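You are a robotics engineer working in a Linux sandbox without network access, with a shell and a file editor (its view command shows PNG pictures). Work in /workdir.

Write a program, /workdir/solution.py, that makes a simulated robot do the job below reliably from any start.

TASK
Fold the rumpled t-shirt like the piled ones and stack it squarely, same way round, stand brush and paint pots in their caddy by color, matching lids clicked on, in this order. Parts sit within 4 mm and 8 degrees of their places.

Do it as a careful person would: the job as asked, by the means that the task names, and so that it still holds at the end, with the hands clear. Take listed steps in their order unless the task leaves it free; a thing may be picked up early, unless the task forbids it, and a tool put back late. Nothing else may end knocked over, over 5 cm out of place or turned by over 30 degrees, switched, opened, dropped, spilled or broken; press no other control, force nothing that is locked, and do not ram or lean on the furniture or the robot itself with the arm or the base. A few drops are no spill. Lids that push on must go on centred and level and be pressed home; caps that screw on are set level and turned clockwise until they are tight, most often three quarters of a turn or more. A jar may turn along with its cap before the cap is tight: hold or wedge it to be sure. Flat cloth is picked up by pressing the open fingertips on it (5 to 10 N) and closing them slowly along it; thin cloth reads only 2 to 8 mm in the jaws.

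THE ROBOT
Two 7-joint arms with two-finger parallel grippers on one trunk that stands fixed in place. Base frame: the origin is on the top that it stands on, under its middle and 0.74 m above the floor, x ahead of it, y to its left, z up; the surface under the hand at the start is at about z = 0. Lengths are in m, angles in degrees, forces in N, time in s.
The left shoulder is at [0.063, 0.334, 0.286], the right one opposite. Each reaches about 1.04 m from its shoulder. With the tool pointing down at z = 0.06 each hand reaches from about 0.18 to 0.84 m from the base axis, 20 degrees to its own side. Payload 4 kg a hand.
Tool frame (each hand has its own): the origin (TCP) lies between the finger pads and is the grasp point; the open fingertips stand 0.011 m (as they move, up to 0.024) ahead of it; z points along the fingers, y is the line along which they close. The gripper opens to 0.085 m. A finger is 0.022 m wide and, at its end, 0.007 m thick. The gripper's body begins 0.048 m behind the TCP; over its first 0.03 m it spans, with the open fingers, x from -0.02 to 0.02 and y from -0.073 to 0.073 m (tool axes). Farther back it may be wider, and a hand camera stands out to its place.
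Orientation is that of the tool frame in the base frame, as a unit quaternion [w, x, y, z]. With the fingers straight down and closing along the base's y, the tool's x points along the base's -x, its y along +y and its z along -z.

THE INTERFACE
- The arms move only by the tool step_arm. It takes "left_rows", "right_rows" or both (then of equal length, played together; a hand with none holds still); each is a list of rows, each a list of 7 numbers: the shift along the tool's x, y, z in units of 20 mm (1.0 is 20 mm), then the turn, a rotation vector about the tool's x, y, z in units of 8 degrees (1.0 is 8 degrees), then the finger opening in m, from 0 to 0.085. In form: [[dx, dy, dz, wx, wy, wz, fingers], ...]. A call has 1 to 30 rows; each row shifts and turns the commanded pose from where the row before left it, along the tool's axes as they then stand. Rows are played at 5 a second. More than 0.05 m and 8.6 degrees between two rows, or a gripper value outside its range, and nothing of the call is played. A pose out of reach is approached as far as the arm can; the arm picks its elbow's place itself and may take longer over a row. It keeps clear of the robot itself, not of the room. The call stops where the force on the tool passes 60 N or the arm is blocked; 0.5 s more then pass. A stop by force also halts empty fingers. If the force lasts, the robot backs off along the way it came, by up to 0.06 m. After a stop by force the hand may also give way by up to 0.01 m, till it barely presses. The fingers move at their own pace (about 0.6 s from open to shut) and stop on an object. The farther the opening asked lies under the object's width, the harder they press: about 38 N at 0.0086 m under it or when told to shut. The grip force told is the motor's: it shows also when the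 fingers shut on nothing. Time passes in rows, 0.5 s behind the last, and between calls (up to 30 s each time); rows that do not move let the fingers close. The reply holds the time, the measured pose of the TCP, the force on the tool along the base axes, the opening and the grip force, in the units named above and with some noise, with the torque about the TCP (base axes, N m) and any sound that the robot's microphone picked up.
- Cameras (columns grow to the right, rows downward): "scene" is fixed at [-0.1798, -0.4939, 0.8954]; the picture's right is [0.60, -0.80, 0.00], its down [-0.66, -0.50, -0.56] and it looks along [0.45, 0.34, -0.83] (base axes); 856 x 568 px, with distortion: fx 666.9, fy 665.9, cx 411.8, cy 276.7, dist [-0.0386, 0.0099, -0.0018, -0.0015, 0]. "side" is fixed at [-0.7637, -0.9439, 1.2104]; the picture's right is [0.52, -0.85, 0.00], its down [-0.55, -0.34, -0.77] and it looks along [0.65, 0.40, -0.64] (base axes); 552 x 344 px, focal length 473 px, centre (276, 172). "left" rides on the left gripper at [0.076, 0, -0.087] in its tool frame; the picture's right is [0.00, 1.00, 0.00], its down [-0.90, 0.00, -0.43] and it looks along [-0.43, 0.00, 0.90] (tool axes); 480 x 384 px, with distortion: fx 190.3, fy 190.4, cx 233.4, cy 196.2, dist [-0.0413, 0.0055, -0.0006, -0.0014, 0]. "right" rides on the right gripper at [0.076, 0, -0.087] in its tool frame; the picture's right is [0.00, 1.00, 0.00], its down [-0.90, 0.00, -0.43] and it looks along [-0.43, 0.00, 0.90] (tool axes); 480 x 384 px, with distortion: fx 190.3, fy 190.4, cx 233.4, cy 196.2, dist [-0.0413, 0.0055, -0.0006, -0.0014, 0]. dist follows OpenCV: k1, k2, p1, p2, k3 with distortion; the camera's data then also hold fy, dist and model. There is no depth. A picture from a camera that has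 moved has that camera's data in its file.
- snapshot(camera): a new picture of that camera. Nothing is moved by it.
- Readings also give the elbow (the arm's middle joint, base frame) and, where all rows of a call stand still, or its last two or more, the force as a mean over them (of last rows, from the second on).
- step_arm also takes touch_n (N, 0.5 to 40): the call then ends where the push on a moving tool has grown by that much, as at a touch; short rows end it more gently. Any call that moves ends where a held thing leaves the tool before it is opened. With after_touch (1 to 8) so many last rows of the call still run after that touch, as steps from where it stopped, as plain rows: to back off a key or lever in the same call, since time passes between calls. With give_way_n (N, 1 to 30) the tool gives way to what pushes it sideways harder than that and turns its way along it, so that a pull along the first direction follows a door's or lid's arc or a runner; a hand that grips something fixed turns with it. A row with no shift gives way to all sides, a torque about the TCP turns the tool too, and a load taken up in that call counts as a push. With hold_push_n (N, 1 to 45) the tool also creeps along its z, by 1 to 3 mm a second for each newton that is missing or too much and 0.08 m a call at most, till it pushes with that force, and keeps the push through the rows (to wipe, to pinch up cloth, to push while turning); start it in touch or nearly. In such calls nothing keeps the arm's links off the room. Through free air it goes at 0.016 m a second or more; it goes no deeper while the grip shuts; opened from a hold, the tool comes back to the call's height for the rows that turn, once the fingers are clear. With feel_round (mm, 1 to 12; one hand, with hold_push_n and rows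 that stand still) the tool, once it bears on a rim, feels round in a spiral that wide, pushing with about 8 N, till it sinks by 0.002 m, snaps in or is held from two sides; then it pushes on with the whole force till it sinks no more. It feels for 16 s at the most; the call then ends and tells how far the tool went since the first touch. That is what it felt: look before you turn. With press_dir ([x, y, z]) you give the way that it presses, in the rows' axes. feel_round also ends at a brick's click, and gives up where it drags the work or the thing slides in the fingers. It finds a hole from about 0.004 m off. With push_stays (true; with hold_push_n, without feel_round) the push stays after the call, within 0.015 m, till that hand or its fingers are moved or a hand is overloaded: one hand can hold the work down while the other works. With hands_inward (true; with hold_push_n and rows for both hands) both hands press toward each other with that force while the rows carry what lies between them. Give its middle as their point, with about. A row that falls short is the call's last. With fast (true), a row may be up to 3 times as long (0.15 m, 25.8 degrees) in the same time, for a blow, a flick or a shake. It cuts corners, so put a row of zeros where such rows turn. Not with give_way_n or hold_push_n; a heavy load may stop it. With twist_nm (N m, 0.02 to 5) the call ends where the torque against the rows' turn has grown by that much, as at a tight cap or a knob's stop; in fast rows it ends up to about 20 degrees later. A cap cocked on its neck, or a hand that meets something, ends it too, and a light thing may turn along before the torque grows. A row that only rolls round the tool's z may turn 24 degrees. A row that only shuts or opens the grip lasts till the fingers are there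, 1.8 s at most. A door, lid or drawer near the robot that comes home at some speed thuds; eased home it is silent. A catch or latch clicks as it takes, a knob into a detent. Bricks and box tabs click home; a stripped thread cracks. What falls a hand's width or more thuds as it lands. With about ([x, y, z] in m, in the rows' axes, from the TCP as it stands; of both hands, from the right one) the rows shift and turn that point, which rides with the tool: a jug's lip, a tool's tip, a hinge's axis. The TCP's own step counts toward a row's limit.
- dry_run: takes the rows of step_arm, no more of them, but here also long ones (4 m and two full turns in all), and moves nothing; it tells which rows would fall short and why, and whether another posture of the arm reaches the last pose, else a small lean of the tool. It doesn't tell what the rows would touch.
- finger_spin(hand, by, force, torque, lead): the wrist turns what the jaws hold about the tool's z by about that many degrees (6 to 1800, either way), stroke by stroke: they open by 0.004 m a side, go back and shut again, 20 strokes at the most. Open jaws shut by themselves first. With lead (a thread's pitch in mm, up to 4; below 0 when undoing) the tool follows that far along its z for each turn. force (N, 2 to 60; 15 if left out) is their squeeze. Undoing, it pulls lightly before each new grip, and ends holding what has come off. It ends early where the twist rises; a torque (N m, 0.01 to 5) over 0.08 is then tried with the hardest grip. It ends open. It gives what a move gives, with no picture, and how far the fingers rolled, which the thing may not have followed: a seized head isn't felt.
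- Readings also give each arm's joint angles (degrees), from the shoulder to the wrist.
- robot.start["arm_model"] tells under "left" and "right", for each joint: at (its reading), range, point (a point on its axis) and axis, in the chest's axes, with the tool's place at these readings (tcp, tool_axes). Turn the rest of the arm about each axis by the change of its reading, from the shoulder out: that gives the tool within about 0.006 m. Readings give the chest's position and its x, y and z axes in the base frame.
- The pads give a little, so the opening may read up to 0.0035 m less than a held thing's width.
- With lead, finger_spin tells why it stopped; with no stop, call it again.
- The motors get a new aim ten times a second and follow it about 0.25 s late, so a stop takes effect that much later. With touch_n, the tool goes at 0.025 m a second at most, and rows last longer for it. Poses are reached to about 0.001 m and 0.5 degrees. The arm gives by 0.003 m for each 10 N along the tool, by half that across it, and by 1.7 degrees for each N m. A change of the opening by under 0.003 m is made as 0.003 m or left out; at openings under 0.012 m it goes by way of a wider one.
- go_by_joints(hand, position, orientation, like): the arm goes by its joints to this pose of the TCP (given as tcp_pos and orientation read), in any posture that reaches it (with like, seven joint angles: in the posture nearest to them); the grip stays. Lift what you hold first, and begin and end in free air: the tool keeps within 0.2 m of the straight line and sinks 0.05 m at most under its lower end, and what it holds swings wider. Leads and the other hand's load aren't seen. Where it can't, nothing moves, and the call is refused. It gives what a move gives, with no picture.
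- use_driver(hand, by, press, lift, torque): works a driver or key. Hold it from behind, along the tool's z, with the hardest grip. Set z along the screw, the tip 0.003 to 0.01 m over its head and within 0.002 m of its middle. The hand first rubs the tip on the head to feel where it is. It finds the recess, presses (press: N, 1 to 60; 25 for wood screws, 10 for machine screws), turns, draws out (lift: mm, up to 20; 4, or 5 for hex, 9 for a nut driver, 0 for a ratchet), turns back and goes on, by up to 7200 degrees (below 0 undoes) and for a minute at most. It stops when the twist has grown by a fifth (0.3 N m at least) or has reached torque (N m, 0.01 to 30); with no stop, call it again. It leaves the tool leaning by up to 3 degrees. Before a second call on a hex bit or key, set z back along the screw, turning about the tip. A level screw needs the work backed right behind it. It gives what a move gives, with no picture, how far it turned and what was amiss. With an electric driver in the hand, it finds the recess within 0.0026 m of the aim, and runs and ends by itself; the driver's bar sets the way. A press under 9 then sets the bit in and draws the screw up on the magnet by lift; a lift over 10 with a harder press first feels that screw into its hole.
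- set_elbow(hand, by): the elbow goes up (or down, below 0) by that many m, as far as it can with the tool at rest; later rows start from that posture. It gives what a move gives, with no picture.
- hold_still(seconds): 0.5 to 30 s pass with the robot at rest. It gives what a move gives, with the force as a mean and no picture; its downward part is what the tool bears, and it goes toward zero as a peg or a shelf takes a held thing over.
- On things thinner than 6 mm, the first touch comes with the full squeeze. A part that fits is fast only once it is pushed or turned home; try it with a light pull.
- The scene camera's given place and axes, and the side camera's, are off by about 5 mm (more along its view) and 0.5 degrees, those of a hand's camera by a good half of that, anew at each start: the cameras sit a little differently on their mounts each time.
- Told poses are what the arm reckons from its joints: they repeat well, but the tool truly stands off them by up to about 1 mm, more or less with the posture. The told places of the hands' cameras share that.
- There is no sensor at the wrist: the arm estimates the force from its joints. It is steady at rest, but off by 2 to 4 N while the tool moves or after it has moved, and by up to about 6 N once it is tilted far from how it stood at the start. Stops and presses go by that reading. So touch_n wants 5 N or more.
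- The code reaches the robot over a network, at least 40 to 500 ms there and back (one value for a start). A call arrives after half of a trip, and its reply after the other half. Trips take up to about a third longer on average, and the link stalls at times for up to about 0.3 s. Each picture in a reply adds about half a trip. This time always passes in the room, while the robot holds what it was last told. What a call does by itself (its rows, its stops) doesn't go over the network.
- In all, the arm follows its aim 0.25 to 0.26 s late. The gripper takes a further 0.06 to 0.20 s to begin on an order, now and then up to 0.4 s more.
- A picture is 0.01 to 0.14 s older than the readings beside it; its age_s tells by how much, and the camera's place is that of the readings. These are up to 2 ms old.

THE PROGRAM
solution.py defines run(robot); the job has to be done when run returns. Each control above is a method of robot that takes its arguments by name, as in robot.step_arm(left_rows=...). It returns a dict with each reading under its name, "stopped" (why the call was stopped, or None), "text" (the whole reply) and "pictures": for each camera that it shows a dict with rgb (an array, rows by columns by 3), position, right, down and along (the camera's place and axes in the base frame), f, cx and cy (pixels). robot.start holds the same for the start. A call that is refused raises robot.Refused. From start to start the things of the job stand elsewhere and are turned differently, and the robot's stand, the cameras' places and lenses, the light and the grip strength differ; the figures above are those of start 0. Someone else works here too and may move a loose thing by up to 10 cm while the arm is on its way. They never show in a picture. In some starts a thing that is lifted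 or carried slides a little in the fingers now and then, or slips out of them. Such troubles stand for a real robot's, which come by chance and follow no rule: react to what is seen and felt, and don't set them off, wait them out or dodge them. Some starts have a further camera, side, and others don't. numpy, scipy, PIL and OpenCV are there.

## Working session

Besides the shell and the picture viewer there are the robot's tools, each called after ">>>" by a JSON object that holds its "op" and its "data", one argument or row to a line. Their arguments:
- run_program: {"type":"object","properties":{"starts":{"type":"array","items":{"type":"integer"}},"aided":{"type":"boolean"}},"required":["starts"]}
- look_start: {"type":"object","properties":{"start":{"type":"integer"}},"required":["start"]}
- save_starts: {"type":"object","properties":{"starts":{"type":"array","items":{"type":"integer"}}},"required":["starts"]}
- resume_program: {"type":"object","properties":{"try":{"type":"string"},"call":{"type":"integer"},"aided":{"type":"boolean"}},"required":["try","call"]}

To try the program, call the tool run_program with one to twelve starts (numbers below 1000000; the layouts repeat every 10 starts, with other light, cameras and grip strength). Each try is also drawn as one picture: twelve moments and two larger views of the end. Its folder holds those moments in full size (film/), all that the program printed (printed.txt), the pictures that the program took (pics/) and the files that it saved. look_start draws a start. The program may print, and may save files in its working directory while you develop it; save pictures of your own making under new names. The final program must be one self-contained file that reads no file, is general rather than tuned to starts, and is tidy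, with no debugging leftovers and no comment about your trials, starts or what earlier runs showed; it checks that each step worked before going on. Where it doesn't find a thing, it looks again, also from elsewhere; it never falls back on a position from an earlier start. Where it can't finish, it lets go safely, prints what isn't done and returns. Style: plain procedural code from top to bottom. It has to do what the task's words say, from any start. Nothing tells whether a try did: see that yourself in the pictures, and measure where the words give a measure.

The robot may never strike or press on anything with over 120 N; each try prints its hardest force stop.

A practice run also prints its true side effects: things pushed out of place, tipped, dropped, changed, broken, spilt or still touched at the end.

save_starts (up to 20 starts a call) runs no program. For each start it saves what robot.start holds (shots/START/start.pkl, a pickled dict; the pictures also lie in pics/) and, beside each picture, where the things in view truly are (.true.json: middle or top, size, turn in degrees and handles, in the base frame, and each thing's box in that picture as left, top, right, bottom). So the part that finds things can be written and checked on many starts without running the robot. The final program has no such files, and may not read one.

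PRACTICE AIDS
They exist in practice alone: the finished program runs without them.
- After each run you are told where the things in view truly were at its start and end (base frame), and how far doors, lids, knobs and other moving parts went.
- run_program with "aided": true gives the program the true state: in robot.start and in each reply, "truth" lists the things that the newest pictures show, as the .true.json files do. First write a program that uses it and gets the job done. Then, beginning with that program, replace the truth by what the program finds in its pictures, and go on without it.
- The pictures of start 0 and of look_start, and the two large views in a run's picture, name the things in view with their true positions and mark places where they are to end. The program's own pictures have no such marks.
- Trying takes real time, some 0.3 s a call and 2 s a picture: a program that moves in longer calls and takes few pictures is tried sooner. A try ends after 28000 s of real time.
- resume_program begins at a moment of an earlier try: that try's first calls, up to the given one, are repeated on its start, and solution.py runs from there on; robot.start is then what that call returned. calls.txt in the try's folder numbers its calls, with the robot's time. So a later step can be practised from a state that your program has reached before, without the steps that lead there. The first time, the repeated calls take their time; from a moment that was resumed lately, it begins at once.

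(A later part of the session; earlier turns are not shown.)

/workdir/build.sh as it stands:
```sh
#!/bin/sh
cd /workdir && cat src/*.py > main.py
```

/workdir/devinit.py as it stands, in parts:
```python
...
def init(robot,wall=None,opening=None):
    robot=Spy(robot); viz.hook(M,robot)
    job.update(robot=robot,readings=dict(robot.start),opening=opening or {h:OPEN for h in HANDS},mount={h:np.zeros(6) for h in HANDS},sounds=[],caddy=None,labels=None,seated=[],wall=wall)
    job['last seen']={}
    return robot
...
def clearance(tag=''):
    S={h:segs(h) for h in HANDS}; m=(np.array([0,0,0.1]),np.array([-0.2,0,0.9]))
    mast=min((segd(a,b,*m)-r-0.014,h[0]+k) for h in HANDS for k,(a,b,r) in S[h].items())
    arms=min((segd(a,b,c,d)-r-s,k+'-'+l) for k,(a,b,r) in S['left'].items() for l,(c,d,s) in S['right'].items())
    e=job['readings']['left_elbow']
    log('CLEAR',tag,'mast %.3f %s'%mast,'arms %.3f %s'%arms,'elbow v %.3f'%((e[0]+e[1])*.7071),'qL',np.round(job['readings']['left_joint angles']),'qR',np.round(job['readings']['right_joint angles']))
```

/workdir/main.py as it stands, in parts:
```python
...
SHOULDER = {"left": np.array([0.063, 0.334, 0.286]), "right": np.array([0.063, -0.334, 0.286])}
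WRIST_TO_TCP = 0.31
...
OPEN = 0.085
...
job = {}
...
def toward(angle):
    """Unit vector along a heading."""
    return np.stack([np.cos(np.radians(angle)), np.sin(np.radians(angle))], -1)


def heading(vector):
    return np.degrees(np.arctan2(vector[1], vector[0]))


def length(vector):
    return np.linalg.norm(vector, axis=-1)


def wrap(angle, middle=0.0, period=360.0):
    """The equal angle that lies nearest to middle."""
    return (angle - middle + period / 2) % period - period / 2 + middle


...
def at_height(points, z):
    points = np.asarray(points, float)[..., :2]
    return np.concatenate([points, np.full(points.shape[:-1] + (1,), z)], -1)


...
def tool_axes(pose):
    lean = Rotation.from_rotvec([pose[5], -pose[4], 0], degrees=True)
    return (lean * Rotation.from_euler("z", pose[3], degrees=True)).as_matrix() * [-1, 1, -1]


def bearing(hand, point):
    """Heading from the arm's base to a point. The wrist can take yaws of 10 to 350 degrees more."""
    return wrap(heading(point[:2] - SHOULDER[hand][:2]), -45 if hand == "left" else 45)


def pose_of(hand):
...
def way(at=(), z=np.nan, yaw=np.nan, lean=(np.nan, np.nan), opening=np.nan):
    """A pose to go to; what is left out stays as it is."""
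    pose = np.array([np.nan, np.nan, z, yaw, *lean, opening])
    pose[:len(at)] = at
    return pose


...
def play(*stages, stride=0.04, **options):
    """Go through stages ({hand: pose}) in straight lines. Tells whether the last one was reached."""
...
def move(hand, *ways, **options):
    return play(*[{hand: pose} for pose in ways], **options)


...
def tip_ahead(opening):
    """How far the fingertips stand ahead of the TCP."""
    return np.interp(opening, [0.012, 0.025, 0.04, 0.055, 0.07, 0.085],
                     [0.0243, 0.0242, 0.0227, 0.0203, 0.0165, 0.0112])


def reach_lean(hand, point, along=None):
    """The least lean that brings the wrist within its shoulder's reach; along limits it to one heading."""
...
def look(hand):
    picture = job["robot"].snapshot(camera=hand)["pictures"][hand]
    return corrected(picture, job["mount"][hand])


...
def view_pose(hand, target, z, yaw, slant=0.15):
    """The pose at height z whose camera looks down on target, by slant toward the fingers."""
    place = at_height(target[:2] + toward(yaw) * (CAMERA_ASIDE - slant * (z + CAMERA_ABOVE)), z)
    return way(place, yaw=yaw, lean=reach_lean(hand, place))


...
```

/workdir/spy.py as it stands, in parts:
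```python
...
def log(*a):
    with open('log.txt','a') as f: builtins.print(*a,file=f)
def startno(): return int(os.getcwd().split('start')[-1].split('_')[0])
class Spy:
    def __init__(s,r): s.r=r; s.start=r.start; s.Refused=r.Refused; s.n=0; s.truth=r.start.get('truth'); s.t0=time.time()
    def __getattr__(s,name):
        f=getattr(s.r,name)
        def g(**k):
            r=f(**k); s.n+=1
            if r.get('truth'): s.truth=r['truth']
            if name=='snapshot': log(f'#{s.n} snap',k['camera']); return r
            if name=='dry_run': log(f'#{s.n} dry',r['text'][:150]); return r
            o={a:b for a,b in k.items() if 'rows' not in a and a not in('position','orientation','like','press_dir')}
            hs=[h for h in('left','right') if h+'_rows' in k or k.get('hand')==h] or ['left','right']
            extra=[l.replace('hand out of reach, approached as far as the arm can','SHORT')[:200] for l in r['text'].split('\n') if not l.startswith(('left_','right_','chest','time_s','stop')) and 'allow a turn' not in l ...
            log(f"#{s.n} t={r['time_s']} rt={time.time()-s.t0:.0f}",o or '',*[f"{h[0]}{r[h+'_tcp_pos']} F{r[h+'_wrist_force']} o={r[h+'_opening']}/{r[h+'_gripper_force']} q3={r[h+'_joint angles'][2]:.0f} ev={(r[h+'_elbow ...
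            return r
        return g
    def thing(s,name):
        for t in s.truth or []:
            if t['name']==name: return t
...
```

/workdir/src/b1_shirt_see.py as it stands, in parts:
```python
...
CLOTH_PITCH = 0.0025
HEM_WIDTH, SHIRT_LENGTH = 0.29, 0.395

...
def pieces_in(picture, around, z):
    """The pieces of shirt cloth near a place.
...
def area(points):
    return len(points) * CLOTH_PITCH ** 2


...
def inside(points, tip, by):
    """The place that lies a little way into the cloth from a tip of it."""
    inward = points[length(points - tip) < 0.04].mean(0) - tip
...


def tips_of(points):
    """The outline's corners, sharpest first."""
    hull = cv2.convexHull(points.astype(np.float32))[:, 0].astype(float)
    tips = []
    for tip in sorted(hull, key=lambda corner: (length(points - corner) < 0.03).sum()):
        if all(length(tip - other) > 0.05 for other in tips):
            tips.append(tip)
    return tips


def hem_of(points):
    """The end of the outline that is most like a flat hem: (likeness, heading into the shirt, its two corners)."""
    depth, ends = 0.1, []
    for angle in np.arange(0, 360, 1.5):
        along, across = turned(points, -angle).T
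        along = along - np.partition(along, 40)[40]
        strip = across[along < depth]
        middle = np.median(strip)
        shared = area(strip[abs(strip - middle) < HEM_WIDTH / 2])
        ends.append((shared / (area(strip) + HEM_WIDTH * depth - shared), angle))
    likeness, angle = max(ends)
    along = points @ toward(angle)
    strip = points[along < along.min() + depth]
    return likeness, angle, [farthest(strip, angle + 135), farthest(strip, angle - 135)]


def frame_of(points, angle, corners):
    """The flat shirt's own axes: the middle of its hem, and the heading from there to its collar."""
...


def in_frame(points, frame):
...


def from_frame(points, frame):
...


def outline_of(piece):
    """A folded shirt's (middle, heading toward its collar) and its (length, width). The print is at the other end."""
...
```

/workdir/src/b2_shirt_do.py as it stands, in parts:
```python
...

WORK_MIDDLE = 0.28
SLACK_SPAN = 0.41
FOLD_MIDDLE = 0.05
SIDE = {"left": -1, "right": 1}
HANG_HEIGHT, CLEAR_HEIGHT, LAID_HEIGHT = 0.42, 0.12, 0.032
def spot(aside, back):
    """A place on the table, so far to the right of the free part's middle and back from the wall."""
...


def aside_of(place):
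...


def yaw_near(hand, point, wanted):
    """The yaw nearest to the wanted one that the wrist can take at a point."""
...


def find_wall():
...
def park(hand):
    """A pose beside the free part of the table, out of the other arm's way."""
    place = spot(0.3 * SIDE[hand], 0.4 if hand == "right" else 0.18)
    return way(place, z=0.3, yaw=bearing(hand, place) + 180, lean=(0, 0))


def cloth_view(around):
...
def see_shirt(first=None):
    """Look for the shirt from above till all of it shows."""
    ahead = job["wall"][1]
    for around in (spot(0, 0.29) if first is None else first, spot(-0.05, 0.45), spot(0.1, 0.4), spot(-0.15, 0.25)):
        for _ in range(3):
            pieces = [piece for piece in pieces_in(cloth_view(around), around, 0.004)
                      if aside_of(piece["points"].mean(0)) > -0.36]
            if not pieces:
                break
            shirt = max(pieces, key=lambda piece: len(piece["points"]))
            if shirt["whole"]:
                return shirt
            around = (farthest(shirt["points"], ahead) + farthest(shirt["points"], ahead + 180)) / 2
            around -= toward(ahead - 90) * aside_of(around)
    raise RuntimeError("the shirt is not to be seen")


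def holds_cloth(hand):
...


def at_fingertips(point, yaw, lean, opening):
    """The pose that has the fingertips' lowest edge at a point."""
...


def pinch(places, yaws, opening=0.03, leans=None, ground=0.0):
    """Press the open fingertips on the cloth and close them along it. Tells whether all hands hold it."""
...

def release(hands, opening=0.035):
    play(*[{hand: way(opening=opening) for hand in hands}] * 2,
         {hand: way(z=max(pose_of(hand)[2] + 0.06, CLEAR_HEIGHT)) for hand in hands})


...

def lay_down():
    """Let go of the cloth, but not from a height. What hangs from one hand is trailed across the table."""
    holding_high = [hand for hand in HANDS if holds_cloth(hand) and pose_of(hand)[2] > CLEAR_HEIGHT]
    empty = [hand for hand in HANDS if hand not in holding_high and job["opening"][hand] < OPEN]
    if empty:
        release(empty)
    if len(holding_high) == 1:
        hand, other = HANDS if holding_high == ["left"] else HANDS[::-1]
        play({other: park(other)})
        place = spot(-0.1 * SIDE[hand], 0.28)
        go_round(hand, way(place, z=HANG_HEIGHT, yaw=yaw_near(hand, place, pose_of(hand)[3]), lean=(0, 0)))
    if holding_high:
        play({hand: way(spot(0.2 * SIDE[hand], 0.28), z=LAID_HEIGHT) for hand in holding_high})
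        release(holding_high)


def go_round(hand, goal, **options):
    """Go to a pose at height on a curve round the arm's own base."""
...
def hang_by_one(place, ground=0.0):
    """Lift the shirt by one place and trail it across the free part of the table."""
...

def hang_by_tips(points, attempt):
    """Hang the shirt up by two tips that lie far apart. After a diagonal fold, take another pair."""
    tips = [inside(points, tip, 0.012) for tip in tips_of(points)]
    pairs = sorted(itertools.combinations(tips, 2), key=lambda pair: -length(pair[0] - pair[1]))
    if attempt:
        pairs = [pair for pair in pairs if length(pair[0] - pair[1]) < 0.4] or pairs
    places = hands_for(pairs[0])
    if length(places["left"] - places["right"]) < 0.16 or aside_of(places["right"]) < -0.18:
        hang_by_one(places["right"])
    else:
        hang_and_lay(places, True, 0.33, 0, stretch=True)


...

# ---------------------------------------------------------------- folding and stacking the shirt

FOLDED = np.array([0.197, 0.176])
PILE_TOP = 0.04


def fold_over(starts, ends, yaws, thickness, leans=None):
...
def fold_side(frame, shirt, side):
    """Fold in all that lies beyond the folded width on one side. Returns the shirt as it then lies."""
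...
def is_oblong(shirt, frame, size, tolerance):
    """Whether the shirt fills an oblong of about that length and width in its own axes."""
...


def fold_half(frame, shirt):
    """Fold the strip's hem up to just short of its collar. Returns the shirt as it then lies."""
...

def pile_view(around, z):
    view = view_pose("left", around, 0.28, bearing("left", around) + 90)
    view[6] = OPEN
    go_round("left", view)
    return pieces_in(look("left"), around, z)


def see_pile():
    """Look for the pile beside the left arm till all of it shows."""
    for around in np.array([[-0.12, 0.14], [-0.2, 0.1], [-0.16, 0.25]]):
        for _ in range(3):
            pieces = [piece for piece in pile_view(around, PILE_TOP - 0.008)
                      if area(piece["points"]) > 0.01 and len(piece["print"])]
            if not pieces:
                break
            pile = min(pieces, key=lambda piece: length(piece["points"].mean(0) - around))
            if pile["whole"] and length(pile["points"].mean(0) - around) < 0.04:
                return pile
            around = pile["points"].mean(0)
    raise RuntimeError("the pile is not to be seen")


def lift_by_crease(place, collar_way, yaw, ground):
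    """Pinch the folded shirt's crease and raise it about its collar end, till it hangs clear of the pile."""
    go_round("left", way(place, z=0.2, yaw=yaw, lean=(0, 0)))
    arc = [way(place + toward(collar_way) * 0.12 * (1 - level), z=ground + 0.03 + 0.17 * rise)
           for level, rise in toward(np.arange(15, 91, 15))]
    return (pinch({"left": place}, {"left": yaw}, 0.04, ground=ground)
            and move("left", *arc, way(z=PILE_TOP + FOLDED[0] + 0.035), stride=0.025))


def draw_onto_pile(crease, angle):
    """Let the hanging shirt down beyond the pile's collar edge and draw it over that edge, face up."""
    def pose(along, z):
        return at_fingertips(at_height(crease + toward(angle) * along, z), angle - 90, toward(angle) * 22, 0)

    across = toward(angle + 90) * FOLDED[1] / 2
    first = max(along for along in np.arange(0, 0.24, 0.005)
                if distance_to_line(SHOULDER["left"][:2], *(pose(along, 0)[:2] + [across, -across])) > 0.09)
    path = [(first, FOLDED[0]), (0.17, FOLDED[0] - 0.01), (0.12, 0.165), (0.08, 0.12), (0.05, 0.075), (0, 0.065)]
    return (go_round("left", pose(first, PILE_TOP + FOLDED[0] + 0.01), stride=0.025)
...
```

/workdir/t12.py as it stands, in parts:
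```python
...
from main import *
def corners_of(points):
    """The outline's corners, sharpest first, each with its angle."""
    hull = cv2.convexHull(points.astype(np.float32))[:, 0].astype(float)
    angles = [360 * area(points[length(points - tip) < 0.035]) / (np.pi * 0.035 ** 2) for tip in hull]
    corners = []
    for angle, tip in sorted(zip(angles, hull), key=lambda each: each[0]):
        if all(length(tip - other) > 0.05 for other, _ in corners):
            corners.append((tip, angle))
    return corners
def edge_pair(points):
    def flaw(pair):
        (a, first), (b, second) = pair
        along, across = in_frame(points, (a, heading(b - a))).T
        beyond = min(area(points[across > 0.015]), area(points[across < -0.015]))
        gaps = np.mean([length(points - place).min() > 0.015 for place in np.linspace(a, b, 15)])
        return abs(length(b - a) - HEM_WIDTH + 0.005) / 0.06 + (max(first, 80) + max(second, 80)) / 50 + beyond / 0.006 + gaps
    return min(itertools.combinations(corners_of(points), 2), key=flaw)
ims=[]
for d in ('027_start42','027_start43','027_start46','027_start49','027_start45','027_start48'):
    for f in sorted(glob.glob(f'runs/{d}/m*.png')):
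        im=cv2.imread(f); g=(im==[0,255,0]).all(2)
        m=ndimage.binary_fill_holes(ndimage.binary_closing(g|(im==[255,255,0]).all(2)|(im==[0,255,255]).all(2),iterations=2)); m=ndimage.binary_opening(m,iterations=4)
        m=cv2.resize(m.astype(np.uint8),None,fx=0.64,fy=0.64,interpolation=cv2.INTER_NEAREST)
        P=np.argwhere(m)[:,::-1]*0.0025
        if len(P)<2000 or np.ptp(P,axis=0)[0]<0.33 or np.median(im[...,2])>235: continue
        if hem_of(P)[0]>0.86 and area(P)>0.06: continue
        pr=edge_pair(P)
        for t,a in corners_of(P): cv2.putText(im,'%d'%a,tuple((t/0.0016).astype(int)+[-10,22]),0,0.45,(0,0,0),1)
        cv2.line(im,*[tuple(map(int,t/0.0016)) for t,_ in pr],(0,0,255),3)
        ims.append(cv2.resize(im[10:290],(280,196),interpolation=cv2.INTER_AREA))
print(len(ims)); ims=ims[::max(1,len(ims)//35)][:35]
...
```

```bash
cd /workdir; cp -r src src_old2; python - <<'E'
import re
p='src/b1_shirt_see.py'; s=open(p).read()
a=s.index('def tips_of'); b=s.index('def hem_of')
s=s[:a]+'''def corners_of(points):
    """The outline's corners, sharpest first, each with its angle."""
    hull = cv2.convexHull(points.astype(np.float32))[:, 0].astype(float)
    angles = [360 * area(points[length(points - tip) < 0.035]) / (np.pi * 0.035 ** 2) for tip in hull]
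    corners = []
    for angle, tip in sorted(zip(angles, hull), key=lambda corner: corner[0]):
        if all(length(tip - other) > 0.05 for other, _ in corners):
            corners.append((tip, angle))
    return corners


def farthest_tips(points):
    """The two corners that lie farthest apart."""
    tips = [tip for tip, _ in corners_of(points)]
    return max(itertools.combinations(tips, 2), key=lambda pair: length(pair[0] - pair[1]))


def edge_tips(points):
    """The two sharp corners that most likely end one edge of the shirt."""
    def flaw(pair):
        (start, first), (end, second) = pair
        across = in_frame(points, (start, heading(end - start)))[:, 1]
        beyond = min(area(points[across > 0.015]), area(points[across < -0.015]))
        gaps = np.mean([length(points - place).min() > 0.015 for place in np.linspace(start, end, 15)])
        return abs(length(end - start) - HEM_WIDTH) / 0.06 + (max(first, 80) + max(second, 80)) / 50 + beyond / 0.006 + gaps

    return [tip for tip, _ in min(itertools.combinations(corners_of(points), 2), key=flaw)]


'''+s[b:]
open(p,'w').write(s)

p='src/b2_shirt_do.py'; s=open(p).read()
a=s.index('def release('); b=s.index('def lay_down')
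s=s[:a]+'''def release(hands, onward=(0, 0)):
    """Open the fingers, brush the cloth's edge flat by going onward, and lift the hands."""
    now = {hand: pose_of(hand) for hand in hands}
    play(*[{hand: way(opening=0.03) for hand in hands}] * 2,
         dict({hand: way(now[hand][:2] + onward) for hand in hands}, stride=0.012),
         {hand: way(z=max(now[hand][2] + 0.06, CLEAR_HEIGHT)) for hand in hands})


def hands_for(places):
    """Give the left hand the place that lies farther to the left."""
    return dict(zip(HANDS, sorted(places, key=lambda place: -place @ toward(job["wall"][1] + 70))))


def hang_and_lay(places, stretch=False, airing=False):
    """Lift the shirt by two places, let it hang free and draw it out over the table.

    What hangs long is laid toward the wall, what hangs wide toward the robot. Sleeves droop to the side
    that last lay below and open only on top; airing lays them down the other way first.
    """
    ahead = job["wall"][1]
    line = places["right"] - places["left"]
    yaws = {hand: yaw_near(hand, places[hand], heading(line) + 180) for hand in HANDS}
    turn = wrap(ahead - 90 - heading(line))

    def stage(span, back, z, **more):
        spots = {hand: spot(SIDE[hand] * span / 2, back) for hand in HANDS}
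        return dict({hand: way(spots[hand], z=z, yaw=yaw, lean=reach_lean(hand, at_height(spots[hand], z)))
                     for hand in HANDS for yaw in [yaw_near(hand, spots[hand], yaws[hand] + turn)]}, **more)

    span = min(length(line) - 0.002, SLACK_SPAN)
    if pinch(places, yaws) and play(stage(span, 0.29, HANG_HEIGHT)):
        if stretch and span < SLACK_SPAN:
            taut = not play(stage(SLACK_SPAN, 0.29, HANG_HEIGHT, stride=0.005), touch_n=5)
            span = length((pose_of("left") - pose_of("right"))[:2]) - 0.02 * taut
        if span > 0.36:
            path, onward = [(0.08, HANG_HEIGHT), (0.08, 0.32), (0.38, LAID_HEIGHT)], -0.035
        else:
            path, onward = [(0.49, HANG_HEIGHT), (0.49, 0.38), (0.115, LAID_HEIGHT)], 0.035
        if airing:
            path = [(0.09, HANG_HEIGHT), (0.09, 0.38), (0.36, 0.11), (0.14, HANG_HEIGHT)] + path
        if all(map(holds_cloth, HANDS)) and play(*[stage(span, back, z) for back, z in path]):
            return release(HANDS, onward * toward(ahead))
    lay_down()


'''+s[b:]
a=s.index('def hang_by_tips'); b=s.index('# ---------------------------------------------------------------- folding')
s=s[:a]+'''def hang_by_tips(points, tips):
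    places = hands_for([inside(points, tip, 0.012) for tip in tips])
    if length(places["left"] - places["right"]) < 0.16 or aside_of(places["right"]) < -0.23:
        hang_by_one(places["right"])
    else:
        hang_and_lay(places, stretch=True)


def spread_shirt():
    """Hang the shirt up and lay it down till it lies flat on its face, its hem toward the wall.

    Returns its own axes, and the shirt.
    """
    by_hem, to_beat = 0, np.inf
    for _ in range(30):
        shirt = see_shirt()
        points = shirt["points"]
        likeness, angle, corners = hem_of(points)
        frame = frame_of(points, angle, corners)
        along, across = in_frame(points, frame).T
        if likeness < 0.86 or area(points) < 0.06 or by_hem > 6 or (by_hem and along.max() < 0.3):
            tips = farthest_tips(points)
            opening_up = area(points) > to_beat and length(tips[0] - tips[1]) > 0.36
            hang_by_tips(points, edge_tips(points) if opening_up else tips)
            by_hem, to_beat = 0, (area(points) + 0.005) * opening_up
            continue
        hem_is_far = abs(wrap(frame[1] - job["wall"][1] - 180)) < 90
        if by_hem and hem_is_far and area(shirt["print"]) > 0.001:
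            hang_and_lay(hands_for(from_frame([[0.015, 0.13], [0.31, 0.13]], frame)))
            by_hem = 0
        elif (by_hem and abs(wrap(frame[1] - job["wall"][1] - 180)) < 12 and along.max() > SHIRT_LENGTH - 0.012 - 0.004 * by_hem
              and min(across.max(), -across.min()) > SLEEVE_REACH - 0.02 - 0.01 * by_hem):
            return frame, shirt
        else:
            hang_and_lay(hands_for([inside(points, corner, 0.017) for corner in corners]), airing=hem_is_far)
            by_hem += 1
    raise RuntimeError("the shirt does not come to lie flat")


'''+s[b:]
s=s.replace('WORK_MIDDLE = 0.28','WORK_MIDDLE = 0.33').replace('FOLD_MIDDLE = 0.05\n','')
s=s.replace('place = spot(0.3 * SIDE[hand], 0.4 if hand == "right" else 0.18)','place = spot(0.25, 0.4) if hand == "right" else spot(-0.35, 0.18)')
s=s.replace('(spot(0, 0.29) if first is None else first, spot(-0.05, 0.45), spot(0.1, 0.4), spot(-0.15, 0.25))','(spot(-0.02, 0.29) if first is None else first, spot(-0.1, 0.45), spot(0.05, 0.4), spot(-0.2, 0.25))')
s=s.replace('.mean(0)) > -0.36]','.mean(0)) > -0.41]').replace('around -= toward(ahead - 90) * aside_of(around)','around -= toward(ahead - 90) * (aside_of(around) + 0.05)')
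s=s.replace('place = spot(-0.1 * SIDE[hand], 0.28)','place = spot(-0.03 - 0.1 * SIDE[hand], 0.28)').replace('way(spot(0.2 * SIDE[hand], 0.28), z=LAID_HEIGHT)','way(spot(0.2 * SIDE[hand] - 0.03, 0.28), z=LAID_HEIGHT)')
a=s.index('def pile_view'); 
s=s[:a]+'''def pile_view(around, z):
    view = view_pose("left", around, 0.28, bearing("left", around) + 90, 0.26)
    view[6] = OPEN
    go_round("left", view)
    return pieces_in(look("left"), around, z)


def see_pile():
    """Look for the pile beside the left arm till all of it shows."""
    for around in np.array([[-0.13, 0.15], [-0.2, 0.1], [-0.16, 0.25]]):
        for _ in range(3):
            pieces = [piece for piece in pile_view(around, PILE_TOP - 0.008)
                      if area(piece["points"]) > 0.01 and len(piece["print"])]
            if not pieces:
                break
            pile = min(pieces, key=lambda piece: length(piece["points"].mean(0) - around))
            if pile["whole"] and length(pile["points"].mean(0) - around) < 0.04:
                return pile
            around = pile["points"].mean(0)
    raise RuntimeError("the pile is not to be seen")


def on_crease(middle, angle, z):
    """Both hands' poses with the fingertips on the folded shirt's crease, its face toward a heading.

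    The wrists lean apart, away from the left shoulder, and the right one stays in front of the mast.
    """
    shoulder, stage, apart = SHOULDER["left"][:2], {}, 0.08
    for hand in HANDS[::-1]:
        outward = toward(angle - 90) * SIDE[hand]
        tip = middle + outward * CREASE_SPAN / 2
        wrist = tip + outward * apart
        room = np.interp(length(tip - shoulder), [0.075, 0.11], [0.29, 0.245 if hand == "left" and z < 0.15 else 0.21])
        while length(wrist - shoulder) < room:
            wrist = wrist - toward(angle) * 0.005
        if hand == "right" and wrist[0] < 0.08:
            wrist = np.maximum(wrist, [-0.07, 0.11])
        apart = max(apart, 0.14 - (wrist - tip) @ outward)
        lean = toward(heading(tip - wrist)) * np.degrees(np.arcsin(length(tip - wrist) / (WRIST_TO_TCP + tip_ahead(0))))
        stage[hand] = at_fingertips(at_height(tip, z), angle + (270 if hand == "right" else -84), lean, 0)
    return stage


def pinch_crease(frame, shirt):
    """Take the folded shirt's crease in both hands and raise it about its collar end, till it hangs free."""
    points = in_frame(shirt["points"], frame)
    edge = points[points[:, 0] < points[:, 0].min() + 0.04, 1]
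    across = (edge.min() + edge.max()) / 2
    ends = [points[abs(points[:, 1] - across - side * CREASE_SPAN / 2) < 0.015, 0].min() + 0.014 for side in (-1, 1)]
    middle = from_frame([np.mean(ends), across], frame)
    angle = wrap(frame[1] + 180 - np.degrees((ends[1] - ends[0]) / CREASE_SPAN))
    right = toward(angle - 90)
    arc = [on_crease(middle - toward(angle) * 0.14 * (1 - level), angle, 0.005 + 0.18 * rise)
           for level, rise in toward(np.arange(15, 91, 15))]
    return (pinch({hand: middle + right * SIDE[hand] * CREASE_SPAN / 2 for hand in HANDS},
                  {"left": angle - 84, "right": angle + 270}, 0.04, {hand: -14 * SIDE[hand] * right for hand in HANDS})
            and play(*arc, on_crease(middle - toward(angle) * 0.14, angle, CARRY_HEIGHT), stride=0.025))


def draw_onto_pile(pile_frame, folded_length):
    """Let the hanging shirt down beyond the pile's collar edge and draw it over that edge, face up."""
    angle = pile_frame[1]
    base = in_frame(SHOULDER["left"][:2], pile_frame)
    first = np.clip(base[0] - np.sqrt(max(0.095 ** 2 - (abs(base[1]) - CREASE_SPAN / 2) ** 2, 0)), 0.116, 0.135)
    last = 0.019 - folded_length / 2
    path = [(first, CARRY_HEIGHT), (first, 0.205), (0.085, 0.19), (0.035, 0.165), (-0.005, 0.12), (-0.035, 0.075),
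            (last, 0.065), (last, PILE_TOP + 0.012)]
    gap = [on_crease(np.array([0.13, 0.07]), 45, CARRY_HEIGHT),
           on_crease(np.array([0.02, 0.16]), (45 + angle) / 2, CARRY_HEIGHT)]
    lay = [on_crease(from_frame([along, 0], pile_frame), angle, z) for along, z in path]
    if not (play(*gap, lay[0], stride=0.025) and play(*lay[1:], stride=0.018)):
        return False
    play(*[{hand: way(opening=0.035) for hand in HANDS}] * 2,
         {hand: way(lay[-1][hand][:3] - 0.09 * tool_axes(lay[-1][hand])[:, 2]) for hand in HANDS})
    return move("right", *[np.r_[stage["right"][:6], 0.035] for stage in (lay[3], *gap[::-1])], park("right"))


def lies_well(pile):
    """Whether the shirt shows smooth on the pile, its print up and its edges near the pile's."""
    pile_frame, _ = outline_of(pile)
    stack = max(pile_view(pile_frame[0], PILE_TOP + 0.012), key=lambda piece: len(piece["points"]))
    outline, creases = (in_frame(stack[part], pile_frame) for part in ("points", "creases"))
    return (0.7 < area(stack["print"]) / area(pile["print"]) < 1.6 and (abs(outline) < FOLDED / 2 + 0.019).all()
            and area(creases[creases[:, 0] < 0.03]) < 0.0004)


def fetch_back(pile):
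    """Bring the shirt back to the free part of the table from the hand, from the pile or from beside it."""
    if holds_cloth("left") and move("left", way(z=0.3)):
        return lay_down()
    release(["left"])
    pile_frame, size = outline_of(pile)
    for around in (pile_frame[0], SHOULDER["left"][:2] + 0.2 * toward(-80), spot(-0.13, 0.3)):
        points = np.concatenate([piece["points"] for piece in pile_view(around, 0.02)] + [np.zeros((0, 2))])
        loose = points[(abs(in_frame(points, pile_frame)) > size / 2 + 0.035).any(1)]
        if area(loose) > 0.003:
            return hang_by_one(loose[length(loose - loose.mean(0)).argmin()])
    hang_by_one(pile_frame[0], PILE_TOP)


def fold_shirt():
    find_wall()
    for attempt in range(5):
        frame, shirt = spread_shirt()
        for side in (1, -1):
            shirt = fold_side(frame, shirt, side)
        for _ in range(3):
            if is_oblong(shirt, frame, [SHIRT_LENGTH - 0.01, FOLDED[1]], [0.03, 0.022]):
                shirt = fold_half(frame, shirt)
        if not is_oblong(shirt, frame, FOLDED, 0.022):
            continue
        pile = see_pile()
        go_round("left", park("left"))
        shirt = see_shirt(shirt["points"].mean(0))
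        if (pinch_crease(frame, shirt) and draw_onto_pile(outline_of(pile)[0], np.ptp(in_frame(shirt["points"], frame)[:, 0]))
                and lies_well(pile)):
            return go_round("left", park("left"))
        if attempt < 4:
            fetch_back(pile)
    raise RuntimeError("the shirt does not come to lie neatly on the pile")
'''
s=s.replace('PILE_TOP = 0.04\n','PILE_TOP = 0.04\nCREASE_SPAN, CARRY_HEIGHT = 0.12, 0.25\n')
open(p,'w').write(s)
p='src/b1_shirt_see.py'; s=open(p).read()
s=s.replace('HEM_WIDTH, SHIRT_LENGTH = 0.29, 0.395','HEM_WIDTH, SHIRT_LENGTH, SLEEVE_REACH = 0.29, 0.395, 0.235'); open(p,'w').write(s)
p='spy.py'; s=open(p).read()
s=s.replace("            r=f(**k); s.n+=1\n","            r=f(**k); s.n+=1\n            if r.get('time_s',0)-s.start['time_s']>s.cap: raise Capped\n").replace('class Spy:','class Capped(Exception): pass\nclass Spy:\n    cap=1e9')
open(p,'w').write(s)
E
./build.sh
cat > solution.py <<'E'
import sys; sys.path.insert(0,"/workdir")
from devinit import *
def run(robot):
    robot=init(robot)
    M.find_wall()
    pile=M.see_pile(); pf,size=outline_of(pile)
    t=[t for t in robot.truth if t['name']=='folded purple t-shirt']
    log('PILE',pf,size,[(x['centre'],x.get('turned')) for x in t])
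    go_round('left',park('left')); cloth_view(spot(0,0.38))
    mid=spot(0,0.29); right=toward(-45)
    M.play({h:at_fingertips(at_height(mid+right*SIDE[h]*0.06,0.13),{'left':-39,'right':315}[h],-14*SIDE[h]*right,0) for h in HANDS}); clearance('pinch')
    M.play(on_crease(mid-toward(45)*0.14,45,0.25))
    P=M.play
    def slow(*stages,**k):
        for st in stages:
            st={h:(np.r_[p[:2],max(p[2],0.085),p[3:]] if p[2]==p[2] else p) for h,p in st.items()}
            ok=P(st,**k); clearance(str(ok))
            if not ok: return False
        return True
    M.play=slow
    log('RESULT',M.draw_onto_pile(pf,0.195))
    M.play=P
    M.pile_view(pf[0],0.052); log('BACK',go_round('left',park('left'))); clearance('park')
E
```

```text
(no output)
```

>>> {"op": "run_program", "data": {
  "starts": [1,2,3,4,5,7,8],
  "aided": true
}}

```text
start 1: the program ran to its end; ended at 31 s after 20 calls; force stops 0; side effects: none; picture: runs/032_start1/film.png
truly, at the start (base frame, m): purple t-shirt middle [0.104, -0.134, 0.032], its own corners (two of the hem, then the upper outer ends) [[0.059, -0.216, 0.004], [0.127, -0.165, 0.001], [0.207, -0.132, 0.003], [0.017, -0.099, 0.009]], the middle of its top edge [0.129, -0.047, 0.01], 22% lying open; orange paint pot middle [0.329, -0.47, 0.028], turned -45.0 degrees; black paint pot middle [0.38, -0.521, 0.028], turned -45.0 degrees; green paint pot middle [0.278, -0.419, 0.028], turned -45.0 degrees; stencil brush middle [0.237, -0.562, 0.042], turned -45.0 degrees; orange pot lid middle [0.334, -0.572, 0.012], turned -45.0 degrees; black pot lid middle [0.227, -0.465, 0.012], turned -45.0 degrees; green pot lid middle [0.281, -0.518, 0.012], turned -45.0 degrees; paint caddy middle [0.392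, -0.407, 0.018], turned -45.0 degrees; paint board middle [0.322, -0.477, 0.003], turned -45.0 degrees; orange napkin middle [0.701, -0.183, 0.014], its own corners [[0.766, -0.192, 0.001], [0.746, -0.101, 0.004], [0.598, -0.202, 0.001], [0.738, -0.294, 0.001]], 34% lying open
truly, at the end (base frame, m): purple t-shirt middle [0.104, -0.134, 0.032], its own corners (two of the hem, then the upper outer ends) [[0.059, -0.216, 0.004], [0.127, -0.165, 0.001], [0.207, -0.132, 0.003], [0.017, -0.099, 0.009]], the middle of its top edge [0.129, -0.047, 0.01], 22% lying open; orange paint pot middle [0.329, -0.47, 0.028], turned -45.0 degrees; black paint pot middle [0.38, -0.521, 0.028], turned -45.0 degrees; green paint pot middle [0.278, -0.419, 0.028], turned -45.0 degrees; stencil brush middle [0.237, -0.562, 0.042], turned -45.0 degrees; orange pot lid middle [0.334, -0.572, 0.012], turned -45.0 degrees; black pot lid middle [0.227, -0.465, 0.012], turned -45.0 degrees; green pot lid middle [0.281, -0.518, 0.012], turned -45.0 degrees; folded purple t-shirt middle [-0.186, 0.067, 0.03], turned -49.0 degrees; folded purple t-shirt middle [-0.185, 0.074, 0.01], turned -51.0 degrees; paint caddy middle [0.392, -0.407, 0.018], turned -45.0 degrees; paint board middle [0.322, -0.477, 0.003], turned -45.0 degrees; orange napkin middle [0.701, -0.183, 0.014], its own corners [[0.766, -0.192, 0.001], [0.746, -0.101, 0.004], [0.598, -0.202, 0.001], [0.738, -0.294, 0.001]], 34% lying open

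start 2: the program ran to its end; ended at 67 s after 34 calls; force stops 0; side effects: none; picture: runs/032_start2/film.png
truly, at the start (base frame, m): purple t-shirt middle [0.069, -0.169, 0.032], its own corners (two of the hem, then the upper outer ends) [[0.023, -0.251, 0.004], [0.091, -0.201, 0.001], [0.172, -0.167, 0.003], [-0.018, -0.134, 0.009]], the middle of its top edge [0.094, -0.082, 0.01], 22% lying open; orange paint pot middle [0.293, -0.506, 0.028], turned -45.0 degrees; black paint pot middle [0.344, -0.556, 0.028], turned -45.0 degrees; green paint pot middle [0.243, -0.455, 0.028], turned -45.0 degrees; stencil brush middle [0.202, -0.598, 0.042], turned -45.0 degrees; orange pot lid middle [0.299, -0.607, 0.012], turned -45.0 degrees; black pot lid middle [0.192, -0.5, 0.012], turned -45.0 degrees; green pot lid middle [0.245, -0.554, 0.012], turned -45.0 degrees; orange napkin middle [0.666, -0.219, 0.014], its own corners [[0.731, -0.228, 0.001], [0.711, -0.136, 0.004], [0.562, -0.237, 0.001], [0.702, -0.329, 0.001]], 34% lying open; paint board middle [0.286, -0.513, 0.003], turned -45.0 degrees
truly, at the end (base frame, m): purple t-shirt middle [0.069, -0.169, 0.032], its own corners (two of the hem, then the upper outer ends) [[0.023, -0.251, 0.004], [0.091, -0.201, 0.001], [0.172, -0.167, 0.003], [-0.018, -0.134, 0.009]], the middle of its top edge [0.094, -0.082, 0.01], 22% lying open; orange paint pot middle [0.293, -0.506, 0.028], turned -45.0 degrees; black paint pot middle [0.344, -0.556, 0.028], turned -45.0 degrees; green paint pot middle [0.243, -0.455, 0.028], turned -45.0 degrees; stencil brush middle [0.202, -0.598, 0.042], turned -45.0 degrees; orange pot lid middle [0.299, -0.607, 0.012], turned -45.0 degrees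; black pot lid middle [0.192, -0.5, 0.012], turned -45.0 degrees; green pot lid middle [0.245, -0.554, 0.012], turned -45.0 degrees; paint caddy middle [0.357, -0.442, 0.018], turned -45.0 degrees; orange napkin middle [0.666, -0.219, 0.014], its own corners [[0.731, -0.228, 0.001], [0.711, -0.136, 0.004], [0.562, -0.237, 0.001], [0.702, -0.329, 0.001]], 34% lying open; paint board middle [0.286, -0.513, 0.003], turned -45.0 degrees; folded purple t-shirt middle [-0.094, 0.21, 0.03], turned -65.0 degrees; folded purple t-shirt middle [-0.094, 0.214, 0.01], turned -68.0 degrees

start 3: the program ran to its end; ended at 46 s after 30 calls; force stops 0; side effects: none; picture: runs/032_start3/film.png
truly, at the start (base frame, m): purple t-shirt middle [0.14, -0.169, 0.032], its own corners (two of the hem, then the upper outer ends) [[0.094, -0.251, 0.004], [0.162, -0.201, 0.001], [0.242, -0.167, 0.003], [0.052, -0.134, 0.009]], the middle of its top edge [0.165, -0.082, 0.01], 22% lying open; orange paint pot middle [0.364, -0.506, 0.028], turned -45.0 degrees; black paint pot middle [0.415, -0.556, 0.028], turned -45.0 degrees; green paint pot middle [0.313, -0.455, 0.028], turned -45.0 degrees; stencil brush middle [0.272, -0.598, 0.042], turned -45.0 degrees; orange pot lid middle [0.37, -0.607, 0.012], turned -45.0 degrees; black pot lid middle [0.262, -0.5, 0.012], turned -45.0 degrees; green pot lid middle [0.316, -0.554, 0.012], turned -45.0 degrees; paint caddy middle [0.428, -0.442, 0.018], turned -45.0 degrees; paint board middle [0.357, -0.513, 0.003], turned -45.0 degrees
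truly, at the end (base frame, m): purple t-shirt middle [0.14, -0.169, 0.032], its own corners (two of the hem, then the upper outer ends) [[0.094, -0.251, 0.004], [0.162, -0.201, 0.001], [0.242, -0.167, 0.003], [0.052, -0.134, 0.009]], the middle of its top edge [0.165, -0.082, 0.01], 22% lying open; orange paint pot middle [0.364, -0.506, 0.028], turned -45.0 degrees; black paint pot middle [0.415, -0.556, 0.028], turned -45.0 degrees; green paint pot middle [0.313, -0.455, 0.028], turned -45.0 degrees; stencil brush middle [0.272, -0.598, 0.042], turned -45.0 degrees; orange pot lid middle [0.37, -0.607, 0.012], turned -45.0 degrees; black pot lid middle [0.262, -0.5, 0.012], turned -45.0 degrees; green pot lid middle [0.316, -0.554, 0.012], turned -45.0 degrees; folded purple t-shirt middle [-0.159, 0.073, 0.03], turned -47.0 degrees; folded purple t-shirt middle [-0.158, 0.08, 0.01], turned -50.0 degrees; red tape gun middle [-0.253, 0.428, 0.029], turned 55.0 degrees
truly, parts that move: brown carton right bottom flap turns from 90 (shut) to 0 (open) degrees: -0 at the start, -0 to -0 on the way, -0 at the end

start 4: the program ran to its end; ended at 64 s after 31 calls; force stops 0; side effects: none; picture: runs/032_start4/film.png
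truly, at the start (base frame, m): purple t-shirt middle [0.14, -0.169, 0.032], its own corners (two of the hem, then the upper outer ends) [[0.094, -0.251, 0.004], [0.162, -0.201, 0.001], [0.242, -0.167, 0.003], [0.052, -0.134, 0.009]], the middle of its top edge [0.165, -0.082, 0.01], 22% lying open; orange paint pot middle [0.364, -0.506, 0.028], turned -45.0 degrees; black paint pot middle [0.415, -0.556, 0.028], turned -45.0 degrees; green paint pot middle [0.313, -0.455, 0.028], turned -45.0 degrees; stencil brush middle [0.272, -0.598, 0.042], turned -45.0 degrees; orange pot lid middle [0.37, -0.607, 0.012], turned -45.0 degrees; black pot lid middle [0.262, -0.5, 0.012], turned -45.0 degrees; green pot lid middle [0.316, -0.554, 0.012], turned -45.0 degrees; paint caddy middle [0.428, -0.442, 0.018], turned -45.0 degrees; paint board middle [0.357, -0.513, 0.003], turned -45.0 degrees; orange napkin middle [0.737, -0.219, 0.014], its own corners [[0.801, -0.228, 0.001], [0.782, -0.136, 0.004], [0.633, -0.237, 0.001], [0.773, -0.329, 0.001]], 34% lying open
truly, at the end (base frame, m): purple t-shirt middle [0.14, -0.169, 0.032], its own corners (two of the hem, then the upper outer ends) [[0.094, -0.251, 0.004], [0.162, -0.201, 0.001], [0.242, -0.167, 0.003], [0.052, -0.134, 0.009]], the middle of its top edge [0.165, -0.082, 0.01], 22% lying open; orange paint pot middle [0.364, -0.506, 0.028], turned -45.0 degrees; black paint pot middle [0.415, -0.556, 0.028], turned -45.0 degrees; green paint pot middle [0.313, -0.455, 0.028], turned -45.0 degrees; stencil brush middle [0.272, -0.598, 0.042], turned -45.0 degrees; orange pot lid middle [0.37, -0.607, 0.012], turned -45.0 degrees; black pot lid middle [0.262, -0.5, 0.012], turned -45.0 degrees; green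 pot lid middle [0.316, -0.554, 0.012], turned -45.0 degrees; paint caddy middle [0.428, -0.442, 0.018], turned -45.0 degrees; paint board middle [0.357, -0.513, 0.003], turned -45.0 degrees; orange napkin middle [0.737, -0.219, 0.014], its own corners [[0.801, -0.228, 0.001], [0.782, -0.136, 0.004], [0.633, -0.237, 0.001], [0.773, -0.329, 0.001]], 34% lying open; folded purple t-shirt middle [-0.064, 0.188, 0.03], turned -52.0 degrees; folded purple t-shirt middle [-0.063, 0.194, 0.01], turned -54.0 degrees

start 5: the program ran to its end; ended at 72 s after 31 calls; force stops 0; side effects: none; picture: runs/032_start5/film.png
truly, at the start (base frame, m): purple t-shirt middle [0.14, -0.099, 0.032], its own corners (two of the hem, then the upper outer ends) [[0.094, -0.18, 0.004], [0.162, -0.13, 0.001], [0.242, -0.096, 0.003], [0.052, -0.063, 0.009]], the middle of its top edge [0.165, -0.012, 0.01], 22% lying open; orange paint pot middle [0.364, -0.435, 0.028], turned -45.0 degrees; black paint pot middle [0.415, -0.486, 0.028], turned -45.0 degrees; green paint pot middle [0.313, -0.384, 0.028], turned -45.0 degrees; stencil brush middle [0.272, -0.527, 0.042], turned -45.0 degrees; orange pot lid middle [0.37, -0.537, 0.012], turned -45.0 degrees; black pot lid middle [0.262, -0.429, 0.012], turned -45.0 degrees; green pot lid middle [0.316, -0.483, 0.012], turned -45.0 degrees; paint board middle [0.357, -0.442, 0.003], turned -45.0 degrees; paint caddy middle [0.428, -0.371, 0.018], turned -45.0 degrees
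truly, at the end (base frame, m): purple t-shirt middle [0.14, -0.099, 0.032], its own corners (two of the hem, then the upper outer ends) [[0.094, -0.18, 0.004], [0.162, -0.13, 0.001], [0.242, -0.096, 0.003], [0.052, -0.063, 0.009]], the middle of its top edge [0.165, -0.012, 0.01], 22% lying open; orange paint pot middle [0.364, -0.435, 0.028], turned -45.0 degrees; black paint pot middle [0.415, -0.486, 0.028], turned -45.0 degrees; green paint pot middle [0.313, -0.384, 0.028], turned -45.0 degrees; stencil brush middle [0.272, -0.527, 0.042], turned -45.0 degrees; orange pot lid middle [0.37, -0.537, 0.012], turned -45.0 degrees; black pot lid middle [0.262, -0.429, 0.012], turned -45.0 degrees; green pot lid middle [0.316, -0.483, 0.012], turned -45.0 degrees; paint caddy middle [0.428, -0.371, 0.018], turned -45.0 degrees; orange napkin middle [0.737, -0.148, 0.014], its own corners [[0.801, -0.157, 0.001], [0.782, -0.065, 0.004], [0.633, -0.167, 0.001], [0.773, -0.258, 0.001]], 34% lying open; paint board middle [0.357, -0.442, 0.003], turned -45.0 degrees

start 7: the program ran to its end; ended at 66 s after 32 calls; force stops 0; side effects: none; picture: runs/032_start7/film.png
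truly, at the start (base frame, m): purple t-shirt middle [0.069, -0.169, 0.032], its own corners (two of the hem, then the upper outer ends) [[0.023, -0.251, 0.004], [0.091, -0.201, 0.001], [0.172, -0.167, 0.003], [-0.018, -0.134, 0.009]], the middle of its top edge [0.094, -0.082, 0.01], 22% lying open; orange paint pot middle [0.293, -0.506, 0.028], turned -45.0 degrees; black paint pot middle [0.344, -0.556, 0.028], turned -45.0 degrees; green paint pot middle [0.243, -0.455, 0.028], turned -45.0 degrees; stencil brush middle [0.202, -0.598, 0.042], turned -45.0 degrees; orange pot lid middle [0.299, -0.607, 0.012], turned -45.0 degrees; black pot lid middle [0.192, -0.5, 0.012], turned -45.0 degrees; green pot lid middle [0.245, -0.554, 0.012], turned -45.0 degrees; paint board middle [0.286, -0.513, 0.003], turned -45.0 degrees
truly, at the end (base frame, m): purple t-shirt middle [0.069, -0.169, 0.032], its own corners (two of the hem, then the upper outer ends) [[0.023, -0.251, 0.004], [0.091, -0.201, 0.001], [0.172, -0.167, 0.003], [-0.018, -0.134, 0.009]], the middle of its top edge [0.094, -0.082, 0.01], 22% lying open; orange paint pot middle [0.293, -0.506, 0.028], turned -45.0 degrees; black paint pot middle [0.344, -0.556, 0.028], turned -45.0 degrees; green paint pot middle [0.243, -0.455, 0.028], turned -45.0 degrees; stencil brush middle [0.202, -0.598, 0.042], turned -45.0 degrees; orange pot lid middle [0.299, -0.607, 0.012], turned -45.0 degrees; black pot lid middle [0.192, -0.5, 0.012], turned -45.0 degrees; green pot lid middle [0.245, -0.554, 0.012], turned -45.0 degrees; paint caddy middle [0.357, -0.442, 0.018], turned -45.0 degrees; folded purple t-shirt middle [-0.121, 0.128, 0.03], turned -36.0 degrees; folded purple t-shirt middle [-0.124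, 0.138, 0.01], turned -39.0 degrees; paint board middle [0.286, -0.513, 0.003], turned -45.0 degrees; orange napkin middle [0.666, -0.219, 0.014], its own corners [[0.731, -0.228, 0.001], [0.711, -0.136, 0.004], [0.562, -0.237, 0.001], [0.702, -0.329, 0.001]], 34% lying open

start 8: the program ran to its end; ended at 71 s after 31 calls; force stops 0; side effects: none; picture: runs/032_start8/film.png
truly, at the start (base frame, m): purple t-shirt middle [0.14, -0.099, 0.032], its own corners (two of the hem, then the upper outer ends) [[0.094, -0.18, 0.004], [0.162, -0.13, 0.001], [0.242, -0.096, 0.003], [0.052, -0.063, 0.009]], the middle of its top edge [0.165, -0.012, 0.01], 22% lying open; orange paint pot middle [0.364, -0.435, 0.028], turned -45.0 degrees; black paint pot middle [0.415, -0.486, 0.028], turned -45.0 degrees; green paint pot middle [0.313, -0.384, 0.028], turned -45.0 degrees; stencil brush middle [0.272, -0.527, 0.042], turned -45.0 degrees; orange pot lid middle [0.37, -0.537, 0.012], turned -45.0 degrees; black pot lid middle [0.262, -0.429, 0.012], turned -45.0 degrees; green pot lid middle [0.316, -0.483, 0.012], turned -45.0 degrees; paint board middle [0.357, -0.442, 0.003], turned -45.0 degrees; paint caddy middle [0.428, -0.371, 0.018], turned -45.0 degrees
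truly, at the end (base frame, m): purple t-shirt middle [0.14, -0.099, 0.032], its own corners (two of the hem, then the upper outer ends) [[0.094, -0.18, 0.004], [0.162, -0.13, 0.001], [0.242, -0.096, 0.003], [0.052, -0.063, 0.009]], the middle of its top edge [0.165, -0.012, 0.01], 22% lying open; orange paint pot middle [0.364, -0.435, 0.028], turned -45.0 degrees; black paint pot middle [0.415, -0.486, 0.028], turned -45.0 degrees; green paint pot middle [0.313, -0.384, 0.028], turned -45.0 degrees; stencil brush middle [0.272, -0.527, 0.042], turned -45.0 degrees; orange pot lid middle [0.37, -0.537, 0.012], turned -45.0 degrees; black pot lid middle [0.262, -0.429, 0.012], turned -45.0 degrees; green pot lid middle [0.316, -0.483, 0.012], turned -45.0 degrees; paint caddy middle [0.428, -0.371, 0.018], turned -45.0 degrees; orange napkin middle [0.737, -0.148, 0.014], its own corners [[0.801, -0.157, 0.001], [0.782, -0.065, 0.004], [0.633, -0.167, 0.001], [0.773, -0.258, 0.001]], 34% lying open; paint board middle [0.357, -0.442, 0.003], turned -45.0 degrees
```

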